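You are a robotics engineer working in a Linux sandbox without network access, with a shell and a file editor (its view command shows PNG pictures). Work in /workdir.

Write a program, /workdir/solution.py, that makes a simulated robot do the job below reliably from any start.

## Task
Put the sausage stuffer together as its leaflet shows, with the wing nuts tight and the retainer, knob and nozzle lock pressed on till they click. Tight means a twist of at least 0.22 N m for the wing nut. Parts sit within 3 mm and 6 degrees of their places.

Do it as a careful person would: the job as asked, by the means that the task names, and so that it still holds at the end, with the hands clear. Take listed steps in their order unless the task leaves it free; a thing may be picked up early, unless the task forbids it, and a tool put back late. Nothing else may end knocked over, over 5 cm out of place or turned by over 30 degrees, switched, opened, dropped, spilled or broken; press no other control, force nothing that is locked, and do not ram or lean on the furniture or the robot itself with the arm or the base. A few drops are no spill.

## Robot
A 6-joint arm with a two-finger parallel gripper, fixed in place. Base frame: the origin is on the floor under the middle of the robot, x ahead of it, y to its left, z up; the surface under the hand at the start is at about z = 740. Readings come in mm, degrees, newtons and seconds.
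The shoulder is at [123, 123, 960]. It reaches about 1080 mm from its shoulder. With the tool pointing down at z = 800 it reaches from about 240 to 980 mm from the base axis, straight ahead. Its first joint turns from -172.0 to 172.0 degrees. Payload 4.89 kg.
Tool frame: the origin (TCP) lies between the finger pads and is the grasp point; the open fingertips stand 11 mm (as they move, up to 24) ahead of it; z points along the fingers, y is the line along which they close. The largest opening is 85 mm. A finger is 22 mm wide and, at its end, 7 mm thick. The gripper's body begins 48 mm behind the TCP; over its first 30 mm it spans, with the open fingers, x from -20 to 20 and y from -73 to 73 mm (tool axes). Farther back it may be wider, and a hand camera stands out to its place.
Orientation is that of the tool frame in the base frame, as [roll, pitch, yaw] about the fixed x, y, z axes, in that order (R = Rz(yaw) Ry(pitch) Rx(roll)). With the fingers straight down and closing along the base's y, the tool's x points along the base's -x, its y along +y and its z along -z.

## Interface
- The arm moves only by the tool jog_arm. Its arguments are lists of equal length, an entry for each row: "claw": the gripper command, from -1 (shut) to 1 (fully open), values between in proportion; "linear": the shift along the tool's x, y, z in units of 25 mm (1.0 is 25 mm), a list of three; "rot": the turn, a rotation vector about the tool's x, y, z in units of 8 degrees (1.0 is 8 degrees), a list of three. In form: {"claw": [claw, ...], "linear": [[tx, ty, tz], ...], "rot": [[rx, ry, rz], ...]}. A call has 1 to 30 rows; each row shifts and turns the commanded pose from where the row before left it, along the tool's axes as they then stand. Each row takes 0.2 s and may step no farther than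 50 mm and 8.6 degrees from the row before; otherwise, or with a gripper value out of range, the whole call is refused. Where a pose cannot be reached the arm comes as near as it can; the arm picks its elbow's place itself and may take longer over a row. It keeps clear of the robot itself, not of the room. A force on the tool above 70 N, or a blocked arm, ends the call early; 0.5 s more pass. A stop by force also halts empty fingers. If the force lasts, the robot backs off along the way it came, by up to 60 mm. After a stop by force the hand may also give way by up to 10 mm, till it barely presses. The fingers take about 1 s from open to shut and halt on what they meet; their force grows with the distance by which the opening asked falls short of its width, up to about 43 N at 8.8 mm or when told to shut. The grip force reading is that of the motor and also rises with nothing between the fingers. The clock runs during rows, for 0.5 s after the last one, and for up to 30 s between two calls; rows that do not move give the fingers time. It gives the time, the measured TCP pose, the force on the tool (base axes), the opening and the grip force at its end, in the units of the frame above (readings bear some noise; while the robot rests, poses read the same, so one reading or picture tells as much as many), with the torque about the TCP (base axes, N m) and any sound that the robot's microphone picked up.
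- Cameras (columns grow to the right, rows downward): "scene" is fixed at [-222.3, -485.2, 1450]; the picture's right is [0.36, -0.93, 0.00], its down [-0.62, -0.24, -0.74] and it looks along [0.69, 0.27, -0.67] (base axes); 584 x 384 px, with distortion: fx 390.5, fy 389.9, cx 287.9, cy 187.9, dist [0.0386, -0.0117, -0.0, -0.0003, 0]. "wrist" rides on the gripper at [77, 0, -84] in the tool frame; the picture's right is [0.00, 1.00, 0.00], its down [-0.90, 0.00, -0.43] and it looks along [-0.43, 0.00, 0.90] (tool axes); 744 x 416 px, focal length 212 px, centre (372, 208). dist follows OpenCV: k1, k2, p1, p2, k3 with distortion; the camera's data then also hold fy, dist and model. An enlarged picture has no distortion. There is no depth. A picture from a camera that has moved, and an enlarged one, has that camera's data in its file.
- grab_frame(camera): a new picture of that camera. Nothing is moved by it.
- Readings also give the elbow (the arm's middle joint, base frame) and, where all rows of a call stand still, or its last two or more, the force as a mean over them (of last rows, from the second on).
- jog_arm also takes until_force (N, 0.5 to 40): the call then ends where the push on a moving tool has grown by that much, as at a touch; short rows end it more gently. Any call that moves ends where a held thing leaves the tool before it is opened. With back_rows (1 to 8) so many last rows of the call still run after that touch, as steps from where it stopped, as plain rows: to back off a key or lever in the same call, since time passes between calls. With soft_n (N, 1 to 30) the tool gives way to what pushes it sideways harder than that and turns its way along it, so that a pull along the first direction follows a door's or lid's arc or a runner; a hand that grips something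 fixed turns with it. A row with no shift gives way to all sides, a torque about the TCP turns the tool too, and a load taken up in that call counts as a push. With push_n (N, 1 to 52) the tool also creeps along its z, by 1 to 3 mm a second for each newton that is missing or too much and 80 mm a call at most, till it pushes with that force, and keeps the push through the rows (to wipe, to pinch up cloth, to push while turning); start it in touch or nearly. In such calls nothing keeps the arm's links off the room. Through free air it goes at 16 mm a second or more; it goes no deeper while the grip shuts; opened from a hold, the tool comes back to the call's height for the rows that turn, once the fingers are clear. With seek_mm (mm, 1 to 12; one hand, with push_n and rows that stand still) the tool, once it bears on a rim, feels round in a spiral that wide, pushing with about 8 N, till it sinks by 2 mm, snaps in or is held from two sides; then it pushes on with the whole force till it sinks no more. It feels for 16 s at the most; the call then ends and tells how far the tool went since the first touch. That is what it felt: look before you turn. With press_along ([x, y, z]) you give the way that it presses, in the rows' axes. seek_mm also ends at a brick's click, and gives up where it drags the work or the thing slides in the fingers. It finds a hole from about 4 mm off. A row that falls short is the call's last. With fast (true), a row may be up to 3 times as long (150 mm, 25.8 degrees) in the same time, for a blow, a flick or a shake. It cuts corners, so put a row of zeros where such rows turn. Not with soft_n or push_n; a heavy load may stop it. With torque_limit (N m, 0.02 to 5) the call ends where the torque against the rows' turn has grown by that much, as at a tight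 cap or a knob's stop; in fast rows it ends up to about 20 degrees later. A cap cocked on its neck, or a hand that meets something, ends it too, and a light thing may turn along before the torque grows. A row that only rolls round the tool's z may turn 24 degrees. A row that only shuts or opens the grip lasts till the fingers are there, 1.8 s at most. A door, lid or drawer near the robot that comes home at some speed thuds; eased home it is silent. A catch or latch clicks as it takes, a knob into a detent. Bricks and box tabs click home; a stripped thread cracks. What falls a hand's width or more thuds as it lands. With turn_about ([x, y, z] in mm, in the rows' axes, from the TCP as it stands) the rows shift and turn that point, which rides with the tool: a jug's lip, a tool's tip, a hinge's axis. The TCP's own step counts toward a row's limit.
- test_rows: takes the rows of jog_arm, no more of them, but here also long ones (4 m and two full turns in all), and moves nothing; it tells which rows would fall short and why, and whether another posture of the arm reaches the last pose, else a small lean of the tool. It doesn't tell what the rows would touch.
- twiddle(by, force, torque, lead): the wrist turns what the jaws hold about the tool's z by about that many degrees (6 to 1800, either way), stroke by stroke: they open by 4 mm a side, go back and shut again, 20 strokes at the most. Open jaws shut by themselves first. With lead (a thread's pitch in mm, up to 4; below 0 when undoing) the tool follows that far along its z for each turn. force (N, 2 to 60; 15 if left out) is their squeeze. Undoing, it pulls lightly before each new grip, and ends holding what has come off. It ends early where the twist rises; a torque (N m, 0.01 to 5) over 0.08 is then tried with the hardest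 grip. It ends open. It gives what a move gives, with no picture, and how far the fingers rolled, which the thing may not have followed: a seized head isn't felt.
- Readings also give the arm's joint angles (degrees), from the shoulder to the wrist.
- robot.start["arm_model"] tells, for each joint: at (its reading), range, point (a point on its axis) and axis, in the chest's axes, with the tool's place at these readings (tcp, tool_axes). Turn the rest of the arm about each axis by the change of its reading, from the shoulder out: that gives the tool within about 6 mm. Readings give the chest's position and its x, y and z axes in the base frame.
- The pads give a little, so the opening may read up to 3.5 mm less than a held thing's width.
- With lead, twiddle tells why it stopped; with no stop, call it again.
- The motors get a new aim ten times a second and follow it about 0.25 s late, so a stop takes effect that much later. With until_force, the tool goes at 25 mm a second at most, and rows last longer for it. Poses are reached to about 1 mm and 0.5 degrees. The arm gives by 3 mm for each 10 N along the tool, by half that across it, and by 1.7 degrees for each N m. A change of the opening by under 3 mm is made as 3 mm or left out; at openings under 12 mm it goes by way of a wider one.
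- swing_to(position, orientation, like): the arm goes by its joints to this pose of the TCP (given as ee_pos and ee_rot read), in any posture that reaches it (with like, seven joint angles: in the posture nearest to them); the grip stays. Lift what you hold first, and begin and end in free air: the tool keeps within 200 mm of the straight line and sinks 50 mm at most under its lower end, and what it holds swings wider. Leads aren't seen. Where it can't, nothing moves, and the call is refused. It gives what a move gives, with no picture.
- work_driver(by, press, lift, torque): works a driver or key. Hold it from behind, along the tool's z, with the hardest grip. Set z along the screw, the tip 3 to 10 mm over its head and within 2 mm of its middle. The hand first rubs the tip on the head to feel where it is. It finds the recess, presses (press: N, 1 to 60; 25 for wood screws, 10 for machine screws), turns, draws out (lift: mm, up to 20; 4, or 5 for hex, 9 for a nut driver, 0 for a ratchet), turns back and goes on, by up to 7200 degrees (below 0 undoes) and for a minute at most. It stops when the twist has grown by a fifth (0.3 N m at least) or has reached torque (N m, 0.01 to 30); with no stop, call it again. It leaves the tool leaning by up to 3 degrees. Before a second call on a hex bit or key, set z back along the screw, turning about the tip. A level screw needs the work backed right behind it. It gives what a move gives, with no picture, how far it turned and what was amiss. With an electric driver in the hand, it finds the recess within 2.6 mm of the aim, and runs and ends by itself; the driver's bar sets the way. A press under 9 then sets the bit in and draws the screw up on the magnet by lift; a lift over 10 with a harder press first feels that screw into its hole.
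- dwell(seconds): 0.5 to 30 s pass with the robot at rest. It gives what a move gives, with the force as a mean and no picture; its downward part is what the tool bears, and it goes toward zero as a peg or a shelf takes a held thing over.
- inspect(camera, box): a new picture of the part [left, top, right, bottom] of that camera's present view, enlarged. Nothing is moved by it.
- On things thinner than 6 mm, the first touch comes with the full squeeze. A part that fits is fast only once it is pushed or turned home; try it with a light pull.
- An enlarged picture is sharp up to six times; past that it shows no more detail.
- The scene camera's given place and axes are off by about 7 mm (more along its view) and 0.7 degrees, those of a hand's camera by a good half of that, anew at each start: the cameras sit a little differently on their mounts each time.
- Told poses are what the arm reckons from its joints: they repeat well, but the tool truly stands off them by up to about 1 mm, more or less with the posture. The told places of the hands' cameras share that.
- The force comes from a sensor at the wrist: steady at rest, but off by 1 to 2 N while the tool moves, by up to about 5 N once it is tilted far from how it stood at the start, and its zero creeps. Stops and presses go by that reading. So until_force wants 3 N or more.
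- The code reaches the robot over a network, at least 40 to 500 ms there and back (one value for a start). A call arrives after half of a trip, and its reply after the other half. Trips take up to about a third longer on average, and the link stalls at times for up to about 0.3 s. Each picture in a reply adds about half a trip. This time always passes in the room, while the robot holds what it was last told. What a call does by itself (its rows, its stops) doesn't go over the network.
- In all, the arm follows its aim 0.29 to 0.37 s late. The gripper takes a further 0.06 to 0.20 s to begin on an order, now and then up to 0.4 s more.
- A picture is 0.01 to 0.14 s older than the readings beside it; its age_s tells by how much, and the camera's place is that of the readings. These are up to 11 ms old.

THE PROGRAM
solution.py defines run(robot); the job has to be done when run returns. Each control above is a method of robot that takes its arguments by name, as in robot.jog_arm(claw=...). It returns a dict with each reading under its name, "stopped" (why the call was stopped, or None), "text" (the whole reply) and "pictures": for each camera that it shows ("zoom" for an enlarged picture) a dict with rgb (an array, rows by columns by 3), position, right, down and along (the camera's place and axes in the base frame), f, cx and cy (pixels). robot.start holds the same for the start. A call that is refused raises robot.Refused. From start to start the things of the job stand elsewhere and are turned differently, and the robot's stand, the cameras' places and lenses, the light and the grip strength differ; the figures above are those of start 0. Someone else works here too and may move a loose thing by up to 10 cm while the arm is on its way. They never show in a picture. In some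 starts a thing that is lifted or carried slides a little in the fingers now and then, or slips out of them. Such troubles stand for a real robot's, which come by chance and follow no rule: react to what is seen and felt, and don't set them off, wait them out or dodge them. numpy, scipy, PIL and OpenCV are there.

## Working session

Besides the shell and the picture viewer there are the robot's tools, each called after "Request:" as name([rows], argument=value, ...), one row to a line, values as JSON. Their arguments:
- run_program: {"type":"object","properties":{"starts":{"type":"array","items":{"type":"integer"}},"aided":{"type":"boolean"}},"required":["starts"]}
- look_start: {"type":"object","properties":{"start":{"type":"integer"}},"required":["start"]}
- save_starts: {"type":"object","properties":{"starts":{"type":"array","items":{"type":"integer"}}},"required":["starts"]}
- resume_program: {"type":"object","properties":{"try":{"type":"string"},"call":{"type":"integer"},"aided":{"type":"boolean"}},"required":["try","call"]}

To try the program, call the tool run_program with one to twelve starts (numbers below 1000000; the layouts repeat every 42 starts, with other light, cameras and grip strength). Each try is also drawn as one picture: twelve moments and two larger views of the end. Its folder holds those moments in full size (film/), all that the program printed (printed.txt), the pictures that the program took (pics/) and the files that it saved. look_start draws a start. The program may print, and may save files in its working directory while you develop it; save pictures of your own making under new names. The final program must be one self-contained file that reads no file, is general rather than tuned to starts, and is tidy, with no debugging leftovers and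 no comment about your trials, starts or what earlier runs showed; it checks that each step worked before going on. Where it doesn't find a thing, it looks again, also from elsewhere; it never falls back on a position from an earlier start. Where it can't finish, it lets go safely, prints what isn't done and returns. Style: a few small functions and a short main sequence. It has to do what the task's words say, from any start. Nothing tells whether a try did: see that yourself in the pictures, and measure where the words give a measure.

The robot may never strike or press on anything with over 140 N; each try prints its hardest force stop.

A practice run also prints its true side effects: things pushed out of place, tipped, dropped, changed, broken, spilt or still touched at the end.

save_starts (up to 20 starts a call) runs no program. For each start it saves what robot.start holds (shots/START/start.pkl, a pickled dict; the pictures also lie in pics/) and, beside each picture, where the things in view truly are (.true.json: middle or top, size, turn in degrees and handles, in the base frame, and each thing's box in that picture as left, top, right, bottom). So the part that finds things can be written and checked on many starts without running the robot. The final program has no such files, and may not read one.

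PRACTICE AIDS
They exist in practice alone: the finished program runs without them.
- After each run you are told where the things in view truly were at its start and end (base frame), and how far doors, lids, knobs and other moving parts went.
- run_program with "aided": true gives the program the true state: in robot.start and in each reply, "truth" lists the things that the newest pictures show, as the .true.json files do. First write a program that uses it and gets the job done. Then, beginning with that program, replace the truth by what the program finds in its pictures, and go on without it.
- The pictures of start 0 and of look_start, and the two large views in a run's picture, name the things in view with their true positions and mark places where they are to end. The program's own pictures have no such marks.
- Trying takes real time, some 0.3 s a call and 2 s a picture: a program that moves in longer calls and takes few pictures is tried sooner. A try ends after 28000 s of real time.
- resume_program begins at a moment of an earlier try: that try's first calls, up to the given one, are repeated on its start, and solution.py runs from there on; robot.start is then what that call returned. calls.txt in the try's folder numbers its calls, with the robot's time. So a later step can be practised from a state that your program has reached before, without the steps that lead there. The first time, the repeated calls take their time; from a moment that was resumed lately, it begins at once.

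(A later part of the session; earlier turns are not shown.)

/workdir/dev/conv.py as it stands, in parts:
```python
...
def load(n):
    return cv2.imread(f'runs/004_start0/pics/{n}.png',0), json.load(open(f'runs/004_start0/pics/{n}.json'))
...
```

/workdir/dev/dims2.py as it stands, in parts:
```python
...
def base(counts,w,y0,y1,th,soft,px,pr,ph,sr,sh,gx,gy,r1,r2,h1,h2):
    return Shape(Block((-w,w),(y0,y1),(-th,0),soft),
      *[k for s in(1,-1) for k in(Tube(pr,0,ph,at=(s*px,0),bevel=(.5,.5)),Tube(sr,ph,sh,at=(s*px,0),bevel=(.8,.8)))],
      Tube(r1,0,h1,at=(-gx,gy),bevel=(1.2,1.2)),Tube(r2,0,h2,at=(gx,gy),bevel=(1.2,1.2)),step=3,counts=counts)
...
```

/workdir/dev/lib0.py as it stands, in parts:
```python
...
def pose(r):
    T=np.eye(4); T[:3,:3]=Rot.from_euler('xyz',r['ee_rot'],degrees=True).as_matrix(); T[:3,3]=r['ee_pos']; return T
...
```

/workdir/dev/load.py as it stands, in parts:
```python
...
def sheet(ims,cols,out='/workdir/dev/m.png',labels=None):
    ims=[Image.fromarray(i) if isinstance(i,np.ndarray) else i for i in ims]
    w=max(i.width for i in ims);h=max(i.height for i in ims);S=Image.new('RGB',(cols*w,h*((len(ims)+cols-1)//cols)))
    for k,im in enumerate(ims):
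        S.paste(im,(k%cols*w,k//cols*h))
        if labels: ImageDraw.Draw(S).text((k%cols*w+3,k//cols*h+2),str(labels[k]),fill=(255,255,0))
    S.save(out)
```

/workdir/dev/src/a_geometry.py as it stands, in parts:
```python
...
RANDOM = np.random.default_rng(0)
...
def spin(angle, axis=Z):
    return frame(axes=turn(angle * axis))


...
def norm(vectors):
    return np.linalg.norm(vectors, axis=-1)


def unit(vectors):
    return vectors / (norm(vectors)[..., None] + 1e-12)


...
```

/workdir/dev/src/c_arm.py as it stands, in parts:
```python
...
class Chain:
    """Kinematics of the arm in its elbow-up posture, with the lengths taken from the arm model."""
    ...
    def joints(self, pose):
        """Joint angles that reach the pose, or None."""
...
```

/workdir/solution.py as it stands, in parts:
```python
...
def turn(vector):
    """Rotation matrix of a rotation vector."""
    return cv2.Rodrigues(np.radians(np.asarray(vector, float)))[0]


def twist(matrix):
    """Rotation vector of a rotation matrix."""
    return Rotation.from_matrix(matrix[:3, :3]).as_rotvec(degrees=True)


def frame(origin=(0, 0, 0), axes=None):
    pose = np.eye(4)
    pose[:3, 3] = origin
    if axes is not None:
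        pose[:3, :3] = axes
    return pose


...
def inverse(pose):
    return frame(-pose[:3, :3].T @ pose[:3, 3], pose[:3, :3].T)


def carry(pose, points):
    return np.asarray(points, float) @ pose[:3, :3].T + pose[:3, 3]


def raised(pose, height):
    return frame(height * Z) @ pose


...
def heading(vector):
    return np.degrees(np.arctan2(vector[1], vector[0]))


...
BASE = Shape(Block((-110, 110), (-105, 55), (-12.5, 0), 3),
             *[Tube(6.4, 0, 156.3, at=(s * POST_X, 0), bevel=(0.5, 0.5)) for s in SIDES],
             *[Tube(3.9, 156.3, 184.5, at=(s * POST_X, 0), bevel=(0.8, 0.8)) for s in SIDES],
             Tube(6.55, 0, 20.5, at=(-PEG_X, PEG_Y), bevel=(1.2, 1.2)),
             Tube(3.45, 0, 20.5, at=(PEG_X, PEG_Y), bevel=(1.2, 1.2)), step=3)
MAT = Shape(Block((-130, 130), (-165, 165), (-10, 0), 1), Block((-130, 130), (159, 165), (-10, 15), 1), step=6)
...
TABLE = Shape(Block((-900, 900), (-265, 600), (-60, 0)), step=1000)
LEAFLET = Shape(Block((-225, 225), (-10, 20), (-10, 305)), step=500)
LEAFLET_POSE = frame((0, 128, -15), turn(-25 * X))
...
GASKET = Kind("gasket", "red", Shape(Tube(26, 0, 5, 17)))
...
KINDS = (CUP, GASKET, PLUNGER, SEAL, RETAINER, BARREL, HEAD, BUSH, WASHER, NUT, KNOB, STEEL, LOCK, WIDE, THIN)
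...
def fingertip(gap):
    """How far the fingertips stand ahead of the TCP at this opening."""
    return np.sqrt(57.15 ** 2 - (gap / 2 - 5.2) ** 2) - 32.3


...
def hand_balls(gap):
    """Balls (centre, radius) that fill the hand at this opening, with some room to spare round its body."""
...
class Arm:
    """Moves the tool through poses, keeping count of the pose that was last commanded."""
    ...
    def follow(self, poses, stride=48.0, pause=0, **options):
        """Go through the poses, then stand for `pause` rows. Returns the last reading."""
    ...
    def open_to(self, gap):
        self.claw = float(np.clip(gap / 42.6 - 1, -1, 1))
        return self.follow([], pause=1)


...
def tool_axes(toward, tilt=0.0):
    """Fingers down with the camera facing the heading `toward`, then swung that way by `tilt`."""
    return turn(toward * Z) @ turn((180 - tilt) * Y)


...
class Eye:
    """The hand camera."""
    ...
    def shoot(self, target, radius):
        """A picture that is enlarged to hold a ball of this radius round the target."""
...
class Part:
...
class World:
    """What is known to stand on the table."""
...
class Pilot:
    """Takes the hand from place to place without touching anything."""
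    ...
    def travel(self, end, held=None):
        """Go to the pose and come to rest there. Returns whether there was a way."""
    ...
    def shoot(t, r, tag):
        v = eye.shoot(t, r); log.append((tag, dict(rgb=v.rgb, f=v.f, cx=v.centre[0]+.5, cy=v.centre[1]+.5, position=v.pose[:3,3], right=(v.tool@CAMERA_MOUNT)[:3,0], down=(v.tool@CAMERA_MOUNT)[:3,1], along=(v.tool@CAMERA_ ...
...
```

View /workdir/dev/m.png

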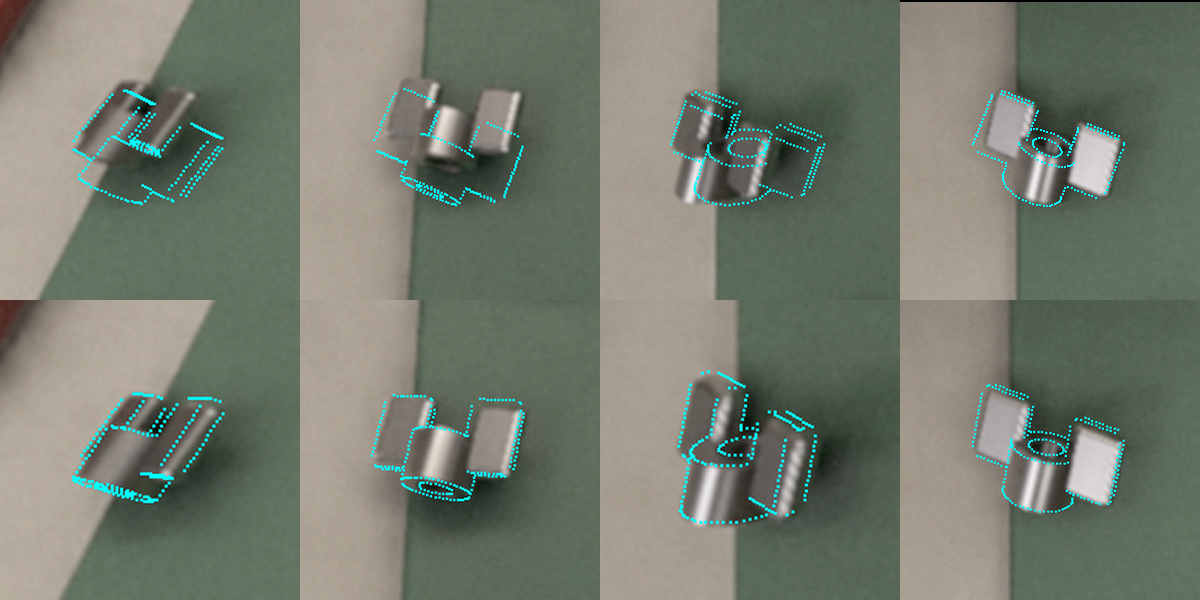

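```bash
cd /workdir/dev; python - <<'EOF'
import pickle,numpy as np
for i in range(10):
    d=pickle.load(open(f'/workdir/shots/{i}/start.pkl','rb'))
    print(i,d['ee_pos'],d['pictures']['scene']['position'], list(d.keys()) if i==0 else '')
EOF
cat > mkcache.py <<'EOF'
# cache of calibration + survey results per start, for the dev harness
import pickle,glob,re,numpy as np
C={}
for p in glob.glob('/workdir/dev/world*.pkl'):
    i=int(re.findall(r'\d+',p.split('/')[-1])[0]);W=pickle.load(open(p,'rb'))
    if 'mount' not in W: W['mount']=pickle.load(open(f'/workdir/runs/008_start{i}/log.pkl','rb'))['mount'];pickle.dump(W,open(p,'wb'))
    s=pickle.load(open(f'/workdir/shots/{i}/start.pkl','rb'))
    r=lambda P:np.round(P,6).tolist()
    C[str(np.round(s['pictures']['scene']['position']).astype(int).tolist())]=dict(i=i,base=r(W['base']),mount=r(W['mount']),mats=[r(P) for P in W['mats']],parts=[(n,r(P)) for n,P in W['parts']])
open('/workdir/dev/cache.txt','w').write(repr(C));print(len(C))
EOF
python mkcache.py
cat > build.py <<'EOF'
import sys,glob
src=''.join(open(p).read() for p in sorted(glob.glob('/workdir/dev/src/*.py'))).rstrip('\n')+'\n'
if len(sys.argv)>1:
    src+='\n\nCACHE='+open('/workdir/dev/cache.txt').read()+'\n'+open('/workdir/dev/harness.py').read()+'\n'+open(sys.argv[1]).read()
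else:
    src=''.join(l for l in src.splitlines(True) if not l.rstrip().endswith('#dev'))
open('/workdir/solution.py','w').write(src)
compile(src,'solution.py','exec')
EOF
cat > harness.py <<'EOF'
import pickle, time, traceback
np.set_printoptions(suppress=True,linewidth=200,precision=2)
KIND={k.name:k for k in KINDS}
def cached(robot):
    return CACHE.get(str(np.round(robot.start['pictures']['scene']['position']).astype(int).tolist()))
EOF
cat > x_touch.py <<'EOF'
def run(robot):
    C=cached(robot);arm=Arm(robot);eye=Eye(arm);eye.mount=np.array(C['mount']);base=np.array(C['base']);world=World();pilot=Pilot(arm,world)
    world.fixtures=[(BASE,base),(LEAFLET,base@LEAFLET_POSE),(TABLE,raised(base,-15.5))]+[(MAT,np.array(P)) for P in C['mats']]
    world.parts=[Part(KIND[n],np.array(P)) for n,P in C['parts']]
    back=heading(base[:3,1])
    def err(p): e=inverse(p)@arm.pose; return np.r_[arm.pose[:3,3]-p[:3,3],twist(e)]
    arm.open_to(40)
    spot=carry(base,(0,-75,0))
    for tilt in (0,35):
        ax=tool_axes(back,tilt);P=frame(spot+25*Z-ax[:,2]*fingertip(40),ax)
        print('travel',pilot.travel(P),err(P))
        for k in range(4):
            e=arm.pose[:3,3]-P[:3,3];r=twist(inverse(arm.pose)@P)
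            arm.follow([frame(arm.aim[:3,3]-e,arm.aim[:3,:3]@turn(r))],pause=2);print('  settle',err(P),'aim',arm.aim[:3,3]-P[:3,3])
        off=arm.aim[:3,3]-P[:3,3]
        for k in range(3):
            arm.follow([raised(arm.aim,-4)],stride=2);print('  down',err(raised(P,-4*(k+1))))
        r=arm.follow([raised(arm.aim,-20)],stride=1,until_force=3);print(r['text'])
        for k in range(5):
            r=arm.follow([raised(arm.aim,-.7)],pause=3)
            b=hand_balls(40);low=(carry(arm.pose,b[:,:3])[:,2]-b[:,3]).min();print('  low',round(low-base[2,3],2),r['wrist_force'],r['torque'])
        arm.follow([raised(arm.aim,30)])
    g=[p for p in world.parts if p.kind is GASKET][0]
    for name,w,h in (('gasket',52,0),('piston seal',46,0)):
        g=[p for p in world.parts if p.kind.name==name][0]
        ax=tool_axes(back,0);P=frame(g.pose[:3,3]+(fingertip(w)-2)*Z,ax)
        pilot.travel(raised(P,50));arm.open_to(w+12);arm.follow([P],stride=10)
        for d in (-2,1,4,7,10,20):
            r=arm.open_to(w-d);print(name,w-d,r['finger_gap'],r['finger_force'],r['wrist_force'],r['time'])
            if d in(1,20): eye.shoot(g.centre,40)
        arm.open_to(w+12);arm.follow([raised(P,50)])
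    print(sorted(r.keys()))
EOF
python build.py x_touch.py
```

```text
0 [559.0, -103.4, 1004.7] [-222.3 -485.2 1450. ] ['stopped', 'text', 'time', 'ee_pos', 'ee_rot', 'wrist_force', 'torque', 'finger_gap', 'finger_force', 'joint angles', 'elbow', 'chest position', 'chest axes', 'pictures', 'arm_model']
1 [178.3, -446.7, 1047.7] [ 770.6  502.8 1380.6] 
2 [571.6, -38.8, 1057.1] [-346.2 -639.3 1391.3] 
3 [360.0, -400.3, 1064.3] [ 678.2  398.4 1725.8] 
4 [477.4, -270.5, 1019.1] [ 592.3  350.2 1724.8] 
5 [584.6, -174.1, 1068.4] [-218.2 -245.7 1490. ] 
6 [484.6, -329.5, 1076.9] [ 661.3  539.3 1389.2] 
7 [389.1, -422.7, 994.0] [ 820.   416.1 1578.8] 
8 [558.5, -46.3, 1055.7] [-427.6 -532.4 1879.6] 
9 [541.5, 146.6, 1090.0] [-204.  -344.7 1655. ] 
10
```

Request:
run_program(starts=[0], aided=true)

```text
start 0: the program ran to its end; ended at 84 s after 61 calls; force stops 0; side effects: none; picture: runs/009_start0/film.png
truly, at the start (base frame, mm): outlet cup middle [748.0, -74.0, 774.0], turned -136.0 degrees; gasket middle [785.0, 117.0, 760.0], turned -136.0 degrees; plunger middle [827.0, -154.0, 839.0], turned -136.0 degrees; piston seal middle [724.0, 58.0, 761.0], turned -136.0 degrees; barrel middle [885.0, -28.0, 810.0], turned -135.0 degrees; cross head middle [838.0, 32.0, 756.0], turned 37.0 degrees; guide bush middle [363.0, -566.0, 760.0], turned -63.0 degrees; washer middle [367.0, -282.0, 759.0], turned -137.0 degrees; washer middle [316.0, -330.0, 759.0], turned -137.0 degrees; steel nozzle middle [168.0, -470.0, 752.0], turned 50.0 degrees; wide nozzle middle [445.0, -457.0, 792.0], turned 70.0 degrees; thin nozzle middle [396.0, -359.0, 782.0], turned -142.0 degrees; retainer disc middle [679.0, 14.0, 755.0], turned -120.0 degrees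; wing nut middle [553.0, -442.0, 758.0], turned -94.0 degrees; wing nut middle [363.0, -425.0, 758.0], turned 49.0 degrees; palm knob middle [493.0, -496.0, 768.0], turned 31.0 degrees
truly, at the end (base frame, mm): outlet cup middle [748.0, -74.0, 774.0], turned -136.0 degrees; gasket middle [785.0, 117.0, 760.0], turned -136.0 degrees; plunger middle [827.0, -154.0, 839.0], turned -136.0 degrees; piston seal middle [724.0, 58.0, 761.0], turned -136.0 degrees; barrel middle [885.0, -28.0, 810.0], turned -135.0 degrees; cross head middle [838.0, 32.0, 756.0], turned 37.0 degrees; guide bush middle [363.0, -566.0, 760.0], turned -63.0 degrees; washer middle [367.0, -282.0, 759.0], turned -137.0 degrees; washer middle [316.0, -330.0, 759.0], turned -137.0 degrees; steel nozzle middle [168.0, -470.0, 752.0], turned 50.0 degrees; wide nozzle middle [445.0, -457.0, 792.0], turned 70.0 degrees; thin nozzle middle [396.0, -359.0, 782.0], turned -142.0 degrees; retainer disc middle [679.0, 14.0, 755.0], turned -120.0 degrees; wing nut middle [553.0, -442.0, 758.0], turned -94.0 degrees; wing nut middle [363.0, -425.0, 758.0], turned 49.0 degrees; palm knob middle [493.0, -496.0, 768.0], turned 31.0 degrees
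 -0.1, 959.8]
chest axes: [[1.0, 0.0, 0.0], [0.0, 1.0, 0.0], [0.0, 0.0, 1.0]]
stopped in row 16: the force on the tool changed by as much as was asked; the commanded pose now lies on the row's line, as far along as the tool got
  low -0.91 [-0.1, -0.1, 3.1] [0.06, 0.03, 0.02]
  low -0.91 [0.0, 0.1, 3.1] [0.04, 0.05, 0.02]
  low -1.01 [-0.6, 0.4, 5.4] [0.05, 0.06, 0.0]
  low -1.01 [-1.2, 1.4, 7.9] [-0.01, 0.06, 0.03]
  low -1.01 [-1.5, 1.0, 8.1] [0.06, 0.02, 0.02]
travel True [ 0.59 -0.37  0.49 -0.3   0.1  -0.14]
  settle [-0.01 -0.47  0.59  0.16  0.3  -0.06] aim [-0.59  0.37 -0.49]
  settle [-0.61  0.53 -0.71 -0.03 -0.3   0.1 ] aim [-0.58  0.84 -1.09]
  settle [ 1.39  0.03  0.59  0.16  0.3  -0.06] aim [ 0.04  0.31 -0.38]
  settle [-1.01 -0.67 -0.91 -0.03 -0.3   0.1 ] aim [-1.35  0.28 -0.97]
  down [-0.91 -0.57 -0.51 -0.03 -0.4   0.1 ]
  down [-1.21  0.33 -0.31 -0.03 -0.4   0.1 ]
  down [-1.51  0.63 -0.51 -0.03 -0.3   0.1 ]
time: 41.2
ee_pos: [564.9, -212.5, 779.4]
ee_rot: [179.9, 35.4, 134.9]
wrist_force: [-1.1, 0.1, 0.1]
torque: [-0.07, -0.19, 0.09]
finger_gap: 40.9
finger_force: 0.4
joint angles: [-34.2, 35.6, 0.0, 134.1, 204.6, 96.2, 8.9]
elbow: [269.0, -133.1, 1305.0]
joints allow a turn about the tool's z of: [160.0, -180.0]
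chest position: [-0.0, -0.1, 959.8]
chest axes: [[1.0, 0.0, 0.0], [0.0, 1.0, 0.0], [0.0, 0.0, 1.0]]
stopped in row 11: the force on the tool changed by as much as was asked; the commanded pose now lies on the row's line, as far along as the tool got
  low 0.39 [-0.7, 0.0, 1.8] [-0.11, -0.16, 0.07]
  low 0.39 [-0.9, 0.2, 2.1] [-0.12, -0.18, 0.07]
  low 0.3 [-1.3, 0.3, 4.4] [-0.15, -0.21, 0.08]
  low 0.31 [-1.4, 0.3, 6.9] [-0.17, -0.2, 0.09]
  low 0.32 [-1.8, 0.2, 9.3] [-0.16, -0.22, 0.09]
gasket 54 53.6 0.1 [0.3, 0.4, 0.3] 58.5
gasket 51 50.8 0.9 [0.0, 0.4, 0.7] 60.0
gasket 48 48.1 0.5 [-0.2, 0.6, 0.8] 61.3
gasket 45 45.5 1.3 [-0.1, 0.3, 0.8] 62.5
gasket 42 42.0 2.2 [-0.1, 0.5, 0.3] 63.7
gasket 32 33.9 6.6 [-0.6, -0.1, 2.2] 65.0
piston seal 48 48.4 0.1 [0.6, 0.5, 0.3] 74.2
piston seal 45 45.5 0.7 [1.0, 0.4, 0.6] 75.8
piston seal 42 42.0 1.0 [0.5, 0.5, 0.4] 77.1
piston seal 39 39.7 2.5 [0.2, 0.4, 1.1] 78.2
piston seal 36 35.1 4.4 [-0.2, 0.4, 1.6] 79.6
piston seal 26 29.3 11.3 [0.2, 0.4, 0.7] 81.5
['chest axes', 'chest position', 'ee_pos', 'ee_rot', 'elbow', 'finger_force', 'finger_gap', 'joint angles', "joints allow a turn about the tool's z of", 'mean force', 'pictures', 'stopped', 'text', 'time', 'torque', 'truth', 'wrist_force']
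```

```bash
cd /workdir/runs/009_start0; head -22 printed.txt; ls pics; cd /workdir/dev; python - <<'EOF'
exec(open('load.py').read())
sheet([Image.open(p) for p in sorted(glob.glob('/workdir/runs/009_start0/pics/*zoom*.png'))],2)
EOF
```

```text
travel True [-0.1   0.21  0.05  0.1   0.    0.12]
  settle [-0.1   0.21  0.05  0.1   0.    0.02] aim [ 0.1  -0.21 -0.05]
  settle [-0.1   0.21  0.05  0.1   0.    0.02] aim [ 0.21 -0.43 -0.1 ]
  settle [ 0.2  -0.59  0.05 -0.4  -0.2   0.02] aim [ 0.31 -0.64 -0.16]
  settle [-0.1   0.01 -0.55  0.1   0.    0.02] aim [ 0.11 -0.05 -0.21]
  down [-0.    0.11 -0.45  0.1   0.    0.02]
  down [-0.    0.11 -0.25  0.1   0.    0.02]
  down [ 0.1   0.01 -0.15  0.1   0.    0.02]
time: 17.2
ee_pos: [575.7, -222.2, 777.3]
ee_rot: [-179.9, 0.0, 135.0]
wrist_force: [0.2, 0.1, 0.6]
torque: [-0.01, 0.04, 0.0]
finger_gap: 40.9
finger_force: 0.1
joint angles: [-37.1, 29.2, 0.0, 113.4, 142.6, 90.1, 8.0]
elbow: [230.3, -119.9, 1331.0]
joints allow a turn about the tool's z of: [160.0, -180.0]
chest position: [-0.0, -0.1, 959.8]
chest axes: [[1.0, 0.0, 0.0], [0.0, 1.0, 0.0], [0.0, 0.0, 1.0]]
stopped in row 16: the force on the tool changed by as much as was asked; the commanded pose now lies on the row's line, as far along as the tool got
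  low -0.91 [-0.1, -0.1, 3.1] [0.06, 0.03, 0.02]
000_scene.json
000_scene.png
000_wrist.json
000_wrist.png
050_zoom.json
050_zoom.png
055_zoom.json
055_zoom.png
067_zoom.json
067_zoom.png
073_zoom.json
073_zoom.png
```

View /workdir/dev/m.png

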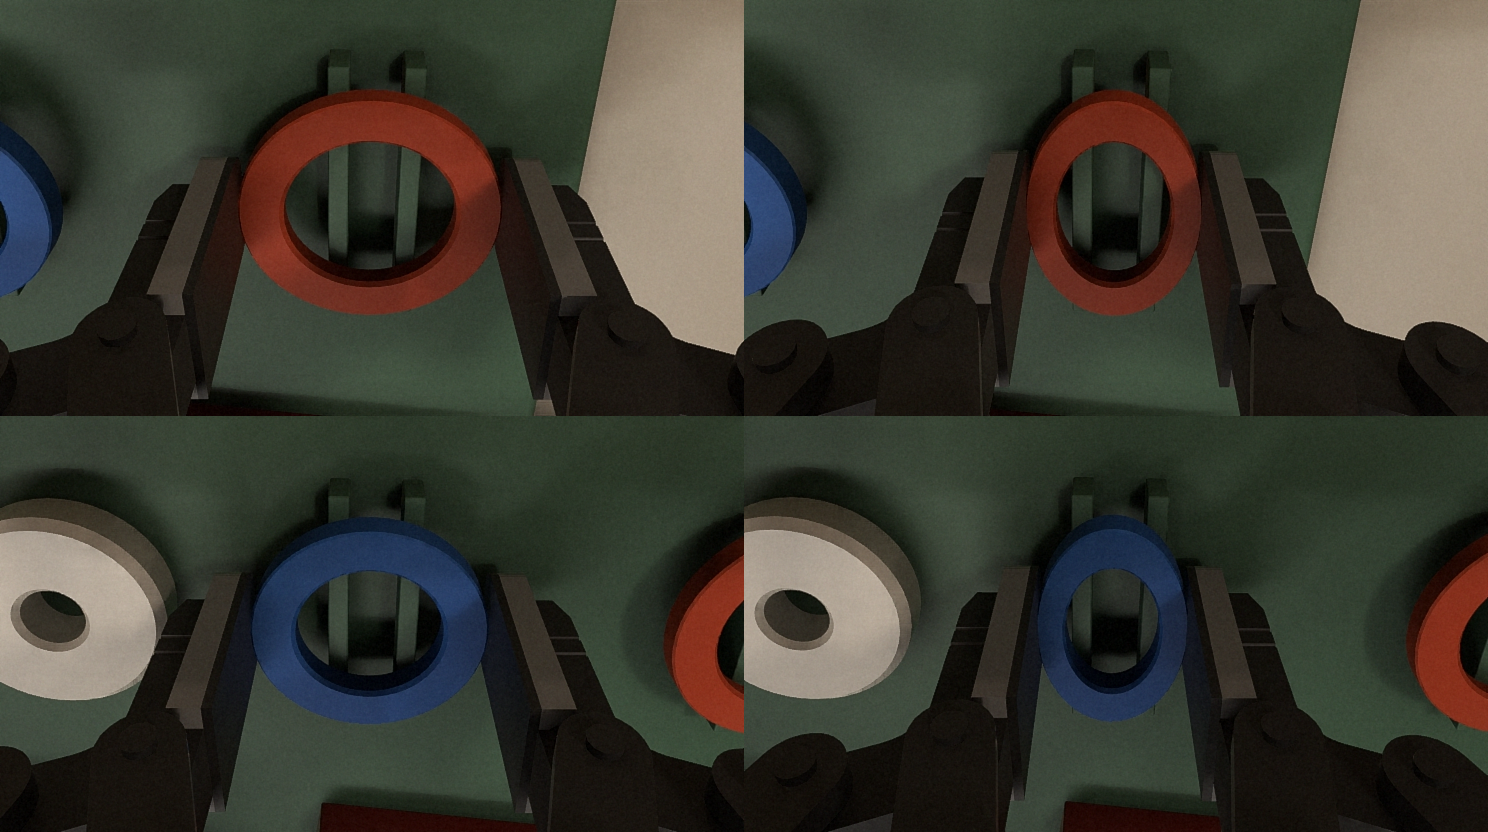

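```bash
cd /workdir/dev; cat >> harness.py <<'EOF'
def from_cache(robot, world, eye):
    C=cached(robot);eye.mount=np.array(C['mount']);base=np.array(C['base'])
    world.fixtures=[(BASE,base),(LEAFLET,base@LEAFLET_POSE),(TABLE,raised(base,-15.5))]+[(MAT,np.array(P)) for P in C['mats']]
    world.parts=[Part(KIND[n],np.array(P)) for n,P in C['parts']]
    return base
EOF
cat > x_servo.py <<'EOF'
def run(robot):
    arm=Arm(robot);eye=Eye(arm);world=World();pilot=Pilot(arm,world);base=from_cache(robot,world,eye)
    back=heading(base[:3,1]);L=[]
    P=frame(carry(base,(0,-95,120)),tool_axes(back,30));pilot.travel(P)
    def go(Q,tag,**k):
        r=arm.follow([Q],pause=2,**k);L.append((tag,Q,arm.pose,np.array(r['joint angles'])))
    out=unit(P[:3,3]*[1,1,0]);side=np.cross(Z,out)
    for tag,d in (('side',side),('out',out),('up',Z)):
        for s in list(np.arange(0,3,.25))+list(np.arange(3,-1,-.25)): go(frame(s*d)@P,tag)
    for s in list(np.arange(0,1.5,.15))+list(np.arange(1.5,-.5,-.15)): go(P@spin(s,Y),'pitch')
    for k in range(12):
        Q=frame(RANDOM.normal(size=3)*[1,1,0])@P
        go(raised(Q,25),'hi');go(Q,'lo',stride=5)
    for k in range(12):
        Q=frame(RANDOM.normal(size=3)*[1,1,0])@P
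        arm.follow([Q@frame(8*side+8*out+20*Z)@spin(2,X)@spin(2,Y)@spin(2),Q],pause=2);L.append(('same',Q,arm.pose,np.array(arm.reading['joint angles'])))
    pickle.dump((L,robot.start['arm_model'],robot.start['chest position']),open('log.pkl','wb'))
EOF
python build.py x_servo.py
```

```text
(no output)
```

Request:
run_program(starts=[0], aided=true)

```text
start 0: the program ran to its end; ended at 211 s after 146 calls; force stops 0; side effects: none; picture: runs/010_start0/film.png
truly, at the start (base frame, mm): outlet cup middle [748.0, -74.0, 774.0], turned -136.0 degrees; gasket middle [785.0, 117.0, 760.0], turned -136.0 degrees; plunger middle [827.0, -154.0, 839.0], turned -136.0 degrees; piston seal middle [724.0, 58.0, 761.0], turned -136.0 degrees; barrel middle [885.0, -28.0, 810.0], turned -135.0 degrees; cross head middle [838.0, 32.0, 756.0], turned 37.0 degrees; guide bush middle [363.0, -566.0, 760.0], turned -63.0 degrees; washer middle [367.0, -282.0, 759.0], turned -137.0 degrees; washer middle [316.0, -330.0, 759.0], turned -137.0 degrees; steel nozzle middle [168.0, -470.0, 752.0], turned 50.0 degrees; wide nozzle middle [445.0, -457.0, 792.0], turned 70.0 degrees; thin nozzle middle [396.0, -359.0, 782.0], turned -142.0 degrees; retainer disc middle [679.0, 14.0, 755.0], turned -120.0 degrees; wing nut middle [553.0, -442.0, 758.0], turned -94.0 degrees; wing nut middle [363.0, -425.0, 758.0], turned 49.0 degrees; palm knob middle [493.0, -496.0, 768.0], turned 31.0 degrees
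truly, at the end (base frame, mm): outlet cup middle [748.0, -74.0, 774.0], turned -136.0 degrees; plunger middle [827.0, -154.0, 839.0], turned -136.0 degrees; barrel middle [885.0, -28.0, 810.0], turned -135.0 degrees; cross head middle [838.0, 32.0, 756.0], turned 37.0 degrees; guide bush middle [363.0, -566.0, 760.0], turned -63.0 degrees; washer middle [367.0, -282.0, 759.0], turned -137.0 degrees; washer middle [316.0, -330.0, 759.0], turned -137.0 degrees; steel nozzle middle [168.0, -470.0, 752.0], turned 50.0 degrees; wide nozzle middle [445.0, -457.0, 792.0], turned 70.0 degrees; thin nozzle middle [396.0, -359.0, 782.0], turned -142.0 degrees; retainer disc middle [679.0, 14.0, 755.0], turned -120.0 degrees; wing nut middle [553.0, -442.0, 758.0], turned -94.0 degrees; wing nut middle [363.0, -425.0, 758.0], turned 49.0 degrees; palm knob middle [493.0, -496.0, 768.0], turned 31.0 degrees; nozzle lock middle [290.0, -371.0, 758.0], turned 57.0 degrees; stuffer base middle [611.0, -257.0, 841.0], turned -135.0 degrees
```

```bash
cd /workdir/dev; cat > t19.py <<'EOF'
exec(open('load.py').read())
L,m,c=pickle.load(open('/workdir/runs/010_start0/log.pkl','rb'));ch=Chain({'arm_model':m,'chest position':c})
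J0=ch.joints(L[0][1])
for k,(tag,Q,A,j) in enumerate(L):
    if tag in('hi',) or 28<=k<84: continue
    print(tag,'cmd',ch.joints(Q)-J0,'err',ch.joints(A)-ch.joints(Q),'pos',A[:3,3]-Q[:3,3])
EOF
python t19.py | sed 's/  */ /g' | awk 'NR<=22 || (NR>28 && NR<=46) || NR>52'
```

```text
side cmd [0. 0. 0. 0. 0. 0.] err [-0.02 -0.01 0.04 0.03 -0.05 -0.09] pos [-0.12 0.08 -0.06]
side cmd [ 0.03 0. -0. -0. 0.02 0.03] err [-0.04 -0.02 0.04 0.04 -0.06 -0.11] pos [-0.21 -0.05 -0.06]
side cmd [ 0.07 0. -0.01 -0.01 0.03 0.06] err [-0.08 -0.02 0.05 0.04 -0.08 -0.13] pos [-0.3 -0.28 -0.06]
side cmd [ 0.1 0. -0.01 -0.01 0.05 0.09] err [-0.13 -0.02 0.06 0.05 -0.1 -0.18] pos [-0.49 -0.62 -0.06]
side cmd [ 0.13 0. -0.01 -0.02 0.07 0.12] err [-0.15 -0.02 0.05 0.05 -0.11 -0.19] pos [-0.47 -0.75 -0.06]
side cmd [ 0.17 0. -0.01 -0.02 0.08 0.15] err [-0.01 -0.01 0.03 0.03 -0.04 -0.08] pos [-0.06 0.11 -0.06]
side cmd [ 0.2 0.01 -0.02 -0.03 0.1 0.18] err [-0.05 -0.01 0.03 0.03 -0.06 -0.11] pos [-0.15 -0.12 -0.06]
side cmd [ 0.24 0.01 -0.02 -0.03 0.12 0.21] err [-0.08 -0.01 0.03 0.04 -0.08 -0.14] pos [-0.23 -0.36 -0.06]
side cmd [ 0.27 0.01 -0.02 -0.04 0.13 0.24] err [-0.11 -0.01 0.04 0.04 -0.09 -0.17] pos [-0.32 -0.59 -0.06]
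side cmd [ 0.3 0.01 -0.02 -0.04 0.15 0.27] err [-0.08 -0.09 0.11 0.03 -0.08 -0.14] pos [-0.71 -0.03 0.14]
side cmd [ 0.34 0.01 -0.03 -0.04 0.17 0.29] err [-0.11 -0.09 0.12 0.04 -0.09 -0.17] pos [-0.79 -0.26 0.14]
side cmd [ 0.37 0.01 -0.03 -0.05 0.18 0.32] err [-0.15 -0.1 0.12 0.04 -0.11 -0.2 ] pos [-0.88 -0.49 0.14]
side cmd [ 0.4 0.01 -0.03 -0.05 0.2 0.35] err [-0.03 -0.02 -0. -0.02 -0.05 -0.1 ] pos [ 0.03 -0.13 0.14]
side cmd [ 0.37 0.01 -0.03 -0.05 0.18 0.32] err [-0.01 -0.02 -0.01 -0.02 -0.04 -0.08] pos [0.12 0.01 0.14]
side cmd [ 0.34 0.01 -0.03 -0.04 0.17 0.29] err [ 0.03 -0.02 -0.01 -0.02 -0.02 -0.04] pos [0.21 0.34 0.14]
side cmd [ 0.3 0.01 -0.02 -0.04 0.15 0.27] err [-0.06 -0.11 0.14 0.04 -0.07 -0.12] pos [-0.81 0.17 0.14]
side cmd [ 0.27 0.01 -0.02 -0.04 0.13 0.24] err [-0.03 -0.11 0.13 0.03 -0.05 -0.09] pos [-0.72 0.41 0.14]
side cmd [ 0.24 0.01 -0.02 -0.03 0.12 0.21] err [-0.08 -0.04 0.03 0. -0.08 -0.14] pos [-0.23 -0.36 0.14]
side cmd [ 0.2 0.01 -0.02 -0.03 0.1 0.18] err [-0.05 -0.04 0.02 -0. -0.06 -0.11] pos [-0.15 -0.12 0.14]
side cmd [ 0.17 0. -0.01 -0.02 0.08 0.15] err [-0.01 -0.04 0.02 -0.01 -0.04 -0.08] pos [-0.06 0.11 0.14]
side cmd [ 0.13 0. -0.01 -0.02 0.07 0.12] err [ 0.02 -0.04 0.02 -0.01 -0.03 -0.05] pos [0.03 0.35 0.14]
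side cmd [ 0.1 0. -0.01 -0.01 0.05 0.09] err [ 0.05 -0.03 0.02 -0.02 -0.01 -0.02] pos [0.11 0.58 0.14]
pitch cmd [0. 0. 0. 0. 0. 0.] err [-0.03 -0.02 -0.01 -0.02 -0.05 -0.09] pos [ 0.08 -0.12 0.14]
pitch cmd [-0.01 -0.05 -0.08 -0.27 -0.03 0. ] err [-0.02 0.04 0.08 0.28 -0.03 -0.1 ] pos [-0.02 -0.12 0.04]
pitch cmd [-0.03 -0.09 -0.15 -0.54 -0.06 0. ] err [-0.01 0.08 0.16 0.55 0.01 -0.1 ] pos [-0.02 -0.12 0.04]
pitch cmd [-0.04 -0.14 -0.23 -0.81 -0.09 0. ] err [-0.19 -0.06 0.04 -0.02 -0.38 -0.14] pos [ 0.08 -0.22 0.14]
pitch cmd [-0.06 -0.18 -0.31 -1.08 -0.12 0. ] err [-0.16 -0.02 0.12 0.25 -0.35 -0.14] pos [ 0.08 -0.12 0.14]
pitch cmd [-0.07 -0.23 -0.38 -1.35 -0.15 0.01] err [-0.15 0.02 0.19 0.52 -0.32 -0.14] pos [ 0.08 -0.12 0.14]
pitch cmd [-0.08 -0.27 -0.46 -1.62 -0.18 0.01] err [-0.1 -0.05 -0.05 -0.17 -0.2 -0.15] pos [ 0.18 -0.22 0.14]
pitch cmd [-0.1 -0.31 -0.54 -1.89 -0.21 0.01] err [-0.08 0.03 0.08 0.28 -0.15 -0.15] pos [ 0.18 -0.22 0.14]
pitch cmd [-0.11 -0.36 -0.62 -2.15 -0.25 0.01] err [-0.06 0.07 0.16 0.55 -0.12 -0.15] pos [ 0.18 -0.22 0.14]
pitch cmd [-0.13 -0.4 -0.7 -2.42 -0.28 0.01] err [-0.19 -0.06 0.01 -0.04 -0.38 -0.15] pos [ 0.18 -0.32 0.24]
pitch cmd [-0.14 -0.44 -0.77 -2.69 -0.31 0.01] err [-0.18 -0.02 0.09 0.22 -0.35 -0.15] pos [ 0.18 -0.32 0.24]
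pitch cmd [-0.13 -0.4 -0.7 -2.42 -0.28 0.01] err [-0.19 -0.06 0.01 -0.04 -0.38 -0.15] pos [ 0.18 -0.32 0.24]
pitch cmd [-0.11 -0.36 -0.62 -2.15 -0.25 0.01] err [-0.21 -0.11 -0.07 -0.31 -0.41 -0.15] pos [ 0.18 -0.32 0.24]
pitch cmd [-0.1 -0.31 -0.54 -1.89 -0.21 0.01] err [-0.08 -0. 0.03 0.1 -0.17 -0.15] pos [ 0.18 -0.22 0.14]
pitch cmd [-0.08 -0.27 -0.46 -1.62 -0.18 0.01] err [-0.09 -0.03 -0. -0.01 -0.18 -0.15] pos [ 0.18 -0.22 0.24]
pitch cmd [-0.07 -0.23 -0.38 -1.35 -0.15 0.01] err [-0.1 -0.08 -0.08 -0.28 -0.21 -0.15] pos [ 0.18 -0.22 0.24]
pitch cmd [-0.06 -0.18 -0.31 -1.08 -0.12 0. ] err [ 0.07 0.04 -0.02 0.1 0.16 -0.09] pos [ 0.18 -0.12 0.14]
pitch cmd [-0.04 -0.14 -0.23 -0.81 -0.09 0. ] err [ 0.06 -0. -0.1 -0.17 0.13 -0.09] pos [ 0.18 -0.12 0.14]
lo cmd [-0.18 -0.02 0.03 0.03 -0.09 -0.16] err [-0.07 0.04 0.09 0.35 -0.14 -0.15] pos [ 0.23 -0.23 0.24]
lo cmd [-0.05 0.05 -0.07 -0.02 -0.02 -0.04] err [-0.04 0.05 0.12 0.39 -0.12 -0.12] pos [0.17 0.1 0.04]
lo cmd [-0.18 -0.12 0.2 0.09 -0.09 -0.16] err [-0.06 0.02 0.17 0.41 -0.13 -0.14] pos [-0.13 0.12 0.04]
lo cmd [-0.07 0.04 -0.06 -0.02 -0.04 -0.06] err [-0.1 -0.04 0.15 0.34 -0.15 -0.17] pos [-0.21 -0.17 0.44]
lo cmd [-0.12 -0.19 0.3 0.12 -0.06 -0.1 ] err [-0.09 -0.11 0.2 0.32 -0.15 -0.17] pos [-0.53 0.1 0.64]
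lo cmd [ 0.2 0.03 -0.06 -0.04 0.1 0.17] err [-0.07 -0.09 0.12 0.26 -0.14 -0.15] pos [-0.06 -0.05 0.84]
lo cmd [ 0.12 -0.14 0.22 0.07 0.06 0.11] err [-0.06 -0.18 0.2 0.25 -0.13 -0.13] pos [-0.49 0.39 1.04]
lo cmd [-0.09 -0.02 0.03 0.02 -0.04 -0.08] err [-0.09 -0.17 0.18 0.24 -0.15 -0.16] pos [-0.48 0.09 1.04]
lo cmd [ 0.08 0.03 -0.05 -0.03 0.04 0.07] err [-0.05 -0.23 0.2 0.2 -0.13 -0.13] pos [-0.56 0.49 1.34]
lo cmd [ 0.08 0.11 -0.18 -0.07 0.04 0.07] err [-0.05 -0.29 0.22 0.15 -0.13 -0.13] pos [-0.7 0.56 1.64]
lo cmd [-0.02 0.07 -0.11 -0.04 -0.01 -0.02] err [-0.05 -0.25 0.2 0.18 -0.13 -0.13] pos [-0.6 0.48 1.44]
lo cmd [-0.07 0.01 -0.01 0. -0.03 -0.06] err [-0.06 -0.25 0.29 0.26 -0.14 -0.14] pos [-1.03 0.7 1.14]
same cmd [-0.18 0.04 -0.06 -0. -0.09 -0.15] err [ 0.15 -0.25 0.01 -0.19 0.35 0.06] pos [-0.56 0.28 1.64]
same cmd [-0.22 -0.08 0.14 0.07 -0.11 -0.19] err [ 0.13 -0.35 -0.05 -0.52 0.16 0.32] pos [-0.38 0.94 1.74]
same cmd [ 0.18 0.07 -0.11 -0.06 0.09 0.16] err [ 0.03 -0.32 0.09 -0.24 0.07 0.31] pos [-0.92 0.55 1.44]
same cmd [ 0.1 0.04 -0.06 -0.03 0.05 0.09] err [-0.09 -0.35 0.24 0. -0.11 -0.07] pos [-1.27 0.46 1.54]
same cmd [ 0.09 0.05 -0.08 -0.04 0.04 0.08] err [ 0.26 -0.22 0.12 0.02 0.47 0.23] pos [-0.76 1.04 1.44]
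same cmd [-0.08 -0.11 0.18 0.07 -0.04 -0.07] err [ 0.03 -0.28 0.04 -0.25 0.02 0.22] pos [-0.46 0.48 1.44]
same cmd [ 0.27 0.16 -0.26 -0.12 0.14 0.24] err [ 0.03 -0.31 0.14 -0.07 -0.01 0.12] pos [-0.65 0.77 1.64]
same cmd [-0.11 -0.14 0.23 0.09 -0.05 -0.1 ] err [ 0.15 -0.38 -0.07 -0.62 0.41 0.25] pos [-1.02 0.22 1.94]
same cmd [ 0.23 0.12 -0.2 -0.1 0.11 0.2 ] err [ 0.13 -0.31 -0.11 -0.57 0.26 0.32] pos [-0.31 0.39 1.74]
same cmd [-0.03 0.12 -0.19 -0.07 -0.02 -0.03] err [ 0.02 -0.42 0.02 -0.49 -0.04 -0.04] pos [-0.61 0.86 1.94]
same cmd [ 0.02 0.07 -0.11 -0.04 0.01 0.02] err [ 0.05 -0.37 -0.02 -0.4 0.09 0.15] pos [-0.38 0.37 2.14]
same cmd [-0.08 0.09 -0.13 -0.04 -0.04 -0.07] err [ 0.08 -0.44 0.04 -0.42 0.1 0.01] pos [-0.68 0.86 2.34]
```

```bash
cd /workdir/dev; cat > t19.py <<'EOF'
exec(open('load.py').read())
L,m,c=pickle.load(open('/workdir/runs/010_start0/log.pkl','rb'))
P=L[0][1];last=None
for k,(tag,Q,A,j) in enumerate(L[:84]):
    if last is None or norm(A[:3,3]-last[:3,3])>.25:
        d=A[:3,3]-(last if last is not None else A)[:3,3]
        print(k,tag,'cmd',Q[:3,3]-P[:3,3],'act',A[:3,3]-P[:3,3],'jump',d,'tool',d@P[:3,:3],'cmdtool',(Q[:3,3]-P[:3,3])@P[:3,:3],round(norm(d),2))
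    last=A
EOF
python t19.py | sed 's/  */ /g'; sed -n 3,8p /workdir/runs/010_start0/calls.txt | cut -c1-300
```

```text
0 side cmd [0. 0. 0.] act [-0.12 0.08 -0.06] jump [0. 0. 0.] tool [0. 0. 0.] cmdtool [0. 0. 0.] 0.0
5 side cmd [0.43 1.17 0. ] act [ 0.38 1.28 -0.06] jump [0.5 1.1 0. ] tool [ 0.37 1.13 -0.21] cmdtool [ 0.45 1.14 -0.26] 1.21
9 side cmd [0.78 2.11 0. ] act [0.08 2.08 0.14] jump [-0.3 0.8 0.2] tool [ 0.57 0.35 -0.56] cmdtool [ 0.81 2.05 -0.47] 0.88
12 side cmd [1.04 2.81 0. ] act [1.08 2.68 0.14] jump [1. 0.6 0. ] tool [-0.25 1.13 0.14] cmdtool [ 1.08 2.73 -0.63] 1.17
15 side cmd [0.78 2.11 0. ] act [-0.02 2.28 0.14] jump [-1.1 -0.4 0. ] tool [ 0.43 -1.06 -0.25] cmdtool [ 0.81 2.05 -0.47] 1.17
17 side cmd [0.61 1.64 0. ] act [0.38 1.28 0.14] jump [ 0.4 -1. 0. ] tool [-0.86 -0.42 0.49] cmdtool [ 0.63 1.59 -0.36] 1.08
22 side cmd [0.17 0.47 0. ] act [-0.22 -0.02 -0.16] jump [-0.6 -1.3 -0.3] tool [-0.28 -1.34 0.51] cmdtool [ 0.18 0.45 -0.1 ] 1.46
27 side cmd [-0.26 -0.7 0. ] act [ 0.18 -1.12 0.14] jump [ 0.4 -1.1 0.3] tool [-1.07 -0.5 0.27] cmdtool [-0.27 -0.68 0.16] 1.21
28 out cmd [0. 0. 0.] act [-0.32 0.08 0.04] jump [-0.5 1.2 -0.1] tool [ 1.09 0.5 -0.51] cmdtool [0. 0. 0.] 1.3
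31 out cmd [ 0.7 -0.26 0. ] act [ 1.08 -0.82 -0.06] jump [ 1.4 -0.9 -0.1] tool [-1.36 0.35 0.9 ] cmdtool [-0.59 0.31 0.34] 1.67
36 out cmd [ 1.88 -0.7 0. ] act [ 2.08 -0.32 0.04] jump [1. 0.5 0.1] tool [-0.36 1.06 0.09] cmdtool [-1.57 0.83 0.91] 1.12
38 out cmd [ 2.34 -0.87 0. ] act [ 2.38 -1.12 0.04] jump [ 0.4 -0.8 0. ] tool [-0.73 -0.28 0.42] cmdtool [-1.97 1.04 1.14] 0.89
45 out cmd [ 1.64 -0.61 0. ] act [ 2.18 -0.22 0.04] jump [-0.2 0.9 0. ] tool [ 0.67 0.5 -0.39] cmdtool [-1.38 0.73 0.8 ] 0.92
46 out cmd [ 1.41 -0.52 0. ] act [ 1.18 -0.62 0.14] jump [-1. -0.4 0.1] tool [ 0.32 -0.99 -0.3 ] cmdtool [-1.18 0.63 0.68] 1.08
51 out cmd [ 0.23 -0.09 0. ] act [-0.02 0.08 0.04] jump [-1.2 0.7 0. ] tool [ 1.16 -0.35 -0.67] cmdtool [-0.2 0.1 0.11] 1.39
59 up cmd [0. 0. 0.75] act [-0.12 -0.12 1.14] jump [-0.1 -0.2 1.1] tool [-0.61 -0.21 -0.92] cmdtool [-0.37 0. -0.65] 1.12
64 up cmd [0. 0. 2.] act [ 0.08 -0.12 2.14] jump [ 0.2 -0.1 1. ] tool [-0.68 0.07 -0.76] cmdtool [-1. 0. -1.73] 1.02
68 up cmd [0. 0. 3.] act [ 0.08 -0.22 3.14] jump [ 0. -0.1 1. ] tool [-0.56 -0.07 -0.83] cmdtool [-1.5 0. -2.6] 1.0
69 up cmd [0. 0. 2.75] act [-0.02 -0.02 2.04] jump [-0.1 0.2 -1.1] tool [0.73 0.07 0.85] cmdtool [-1.37 0. -2.38] 1.12
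74 up cmd [0. 0. 1.5] act [0.18 0.18 0.94] jump [ 0.2 0.2 -1.2] tool [0.6 0.28 1.04] cmdtool [-0.75 0. -1.3 ] 1.23
78 up cmd [0. 0. 0.5] act [ 0.18 -0.02 0.04] jump [ 0. -0.1 -0.9] tool [ 0.39 -0.07 0.81] cmdtool [-0.25 0. -0.43] 0.91
83 up cmd [ 0. 0. -0.75] act [ 0.18 -0.12 -1.16] jump [ 0. -0.1 -1.3] tool [ 0.59 -0.07 1.16] cmdtool [0.37 0. 0.65] 1.3
3 5.2 s jog_arm
4 6.6 s jog_arm
5 7.9 s jog_arm
6 9.3 s jog_arm
7 10.7 s jog_arm
8 12.0 s jog_arm
```

```bash
cd /workdir/dev; cat > t19.py <<'EOF'
exec(open('load.py').read())
L,m,c=pickle.load(open('/workdir/runs/010_start0/log.pkl','rb'))
P=L[0][1];last=None;G=turn(22*Z)
for k,(tag,Q,A,j) in enumerate(L):
    if tag in('hi','lo','same'): print(k,tag,'cmd',(Q[:3,3]-P[:3,3])@G,'act',(A[:3,3]-P[:3,3])@G,'err',(A[:3,3]-Q[:3,3])@G,twist(inverse(Q)@A))
EOF
python t19.py | sed 's/  */ /g'
```

```text
108 hi cmd [-0.96 -0.89 25. ] act [-0.89 -1.06 25.04] err [ 0.07 -0.17 0.04] [-0.14 -0.2 -0.07]
109 lo cmd [-0.96 -0.89 0. ] act [-0.83 -1.19 0.24] err [ 0.13 -0.3 0.24] [-0.14 -0.2 -0.07]
110 hi cmd [ 0.05 -0.69 25. ] act [ 0.4 -0.29 25.24] err [0.34 0.41 0.24] [-0.14 -0.2 -0.07]
111 lo cmd [ 0.05 -0.69 0. ] act [ 0.25 -0.66 0.04] err [0.19 0.03 0.04] [-0.14 -0.2 -0.07]
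112 hi cmd [-1.58 0.07 25. ] act [-1.85 0.3 25.34] err [-0.27 0.23 0.34] [-0.14 -0.2 -0.07]
113 lo cmd [-1.58 0.07 0. ] act [-1.66 0.22 0.04] err [-0.08 0.16 0.04] [-0.14 -0.2 -0.07]
114 hi cmd [-0.11 -0.77 25. ] act [-0.44 -1.03 25.64] err [-0.34 -0.26 0.64] [-0.14 -0.2 -0.07]
115 lo cmd [-0.11 -0.77 0. ] act [-0.37 -0.84 0.44] err [-0.26 -0.07 0.44] [-0.14 -0.2 -0.07]
116 hi cmd [-1.65 0.97 25. ] act [-2.12 0.95 25.24] err [-0.47 -0.02 0.24] [-0.09 -0.2 0.02]
117 lo cmd [-1.65 0.97 0. ] act [-2.1 1.26 0.64] err [-0.45 0.29 0.64] [-0.14 -0.2 -0.07]
118 hi cmd [ 1.15 0.87 25. ] act [ 1.05 1.07 25.54] err [-0.09 0.2 0.54] [-0.14 -0.2 -0.07]
119 lo cmd [1.15 0.87 0. ] act [1.07 0.85 0.84] err [-0.08 -0.03 0.84] [-0.14 -0.2 -0.07]
120 hi cmd [-0.23 1.92 25. ] act [-0.48 2.34 26.04] err [-0.25 0.41 1.04] [-0.14 -0.2 -0.07]
121 lo cmd [-0.23 1.92 0. ] act [-0.54 2.47 1.04] err [-0.31 0.54 1.04] [-0.14 -0.2 -0.07]
122 hi cmd [-0.51 -0.34 25. ] act [-0.27 0.2 25.94] err [0.25 0.54 0.94] [-0.14 -0.2 -0.07]
123 lo cmd [-0.51 -0.34 0. ] act [-0.92 -0.08 1.04] err [-0.41 0.27 1.04] [-0.14 -0.2 -0.07]
124 hi cmd [ 0.55 0.2 25. ] act [ 0.24 1.18 26.14] err [-0.32 0.98 1.14] [-0.14 -0.2 -0.07]
125 lo cmd [0.55 0.2 0. ] act [0.22 0.87 1.34] err [-0.34 0.67 1.34] [-0.14 -0.2 -0.07]
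126 hi cmd [ 1.06 -0.51 25. ] act [ 0.6 0.49 26.44] err [-0.46 1. 1.44] [-0.09 -0.2 0.02]
127 lo cmd [ 1.06 -0.51 0. ] act [0.62 0.27 1.64] err [-0.44 0.78 1.64] [-0.14 -0.2 -0.07]
128 hi cmd [ 0.31 -0.77 25. ] act [-0.18 0.16 26.34] err [-0.48 0.93 1.34] [-0.09 -0.2 0.02]
129 lo cmd [ 0.31 -0.77 0. ] act [-0.07 -0.1 1.44] err [-0.37 0.67 1.44] [-0.14 -0.2 -0.07]
130 hi cmd [-0.28 -0.44 25. ] act [-1.12 0.76 26.44] err [-0.84 1.2 1.44] [-0.14 -0.2 -0.07]
131 lo cmd [-0.28 -0.44 0. ] act [-0.97 0.59 1.14] err [-0.7 1.04 1.14] [-0.14 -0.2 -0.07]
132 same cmd [-0.62 -1.37 0. ] act [-1.03 -0.89 1.64] err [-0.42 0.47 1.64] [ 0.26 -0.1 -0.07]
133 same cmd [-1.55 -0.51 0. ] act [-1.55 0.5 1.74] err [0. 1.01 1.74] [0.11 0.1 0.19]
134 same cmd [1.27 0.49 0. ] act [0.63 1.35 1.44] err [-0.64 0.86 1.44] [ 0.06 -0. 0.28]
135 same cmd [0.7 0.28 0. ] act [-0.3 1.18 1.54] err [-1.01 0.91 1.54] [-0.09 -0.1 0.02]
136 same cmd [0.72 0.08 0. ] act [0.4 1.33 1.44] err [-0.32 1.25 1.44] [ 0.31 -0.2 0.02]
137 same cmd [-1.04 0.53 0. ] act [-1.29 1.15 1.44] err [-0.25 0.62 1.44] [ 0.01 -0. 0.19]
138 same cmd [2.26 0.18 0. ] act [1.94 1.14 1.64] err [-0.31 0.95 1.64] [-0.04 -0.1 0.11]
139 same cmd [-1.37 0.62 0. ] act [-2.23 1.21 1.94] err [-0.87 0.59 1.94] [0.36 0.1 0.11]
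140 same cmd [1.8 0.24 0. ] act [1.66 0.71 1.74] err [-0.14 0.48 1.74] [0.21 0.1 0.19]
141 same cmd [ 0.55 -1.27 0. ] act [ 0.31 -0.25 1.94] err [-0.25 1.03 1.94] [-0.04 0.1 -0.07]
142 same cmd [ 0.5 -0.51 0. ] act [ 0.29 -0.02 2.14] err [-0.21 0.49 2.14] [ 0.06 -0. 0.11]
143 same cmd [ 0.12 -1.21 0. ] act [-0.2 -0.15 2.34] err [-0.31 1.05 2.34] [ 0.06 -0. -0.07]
```

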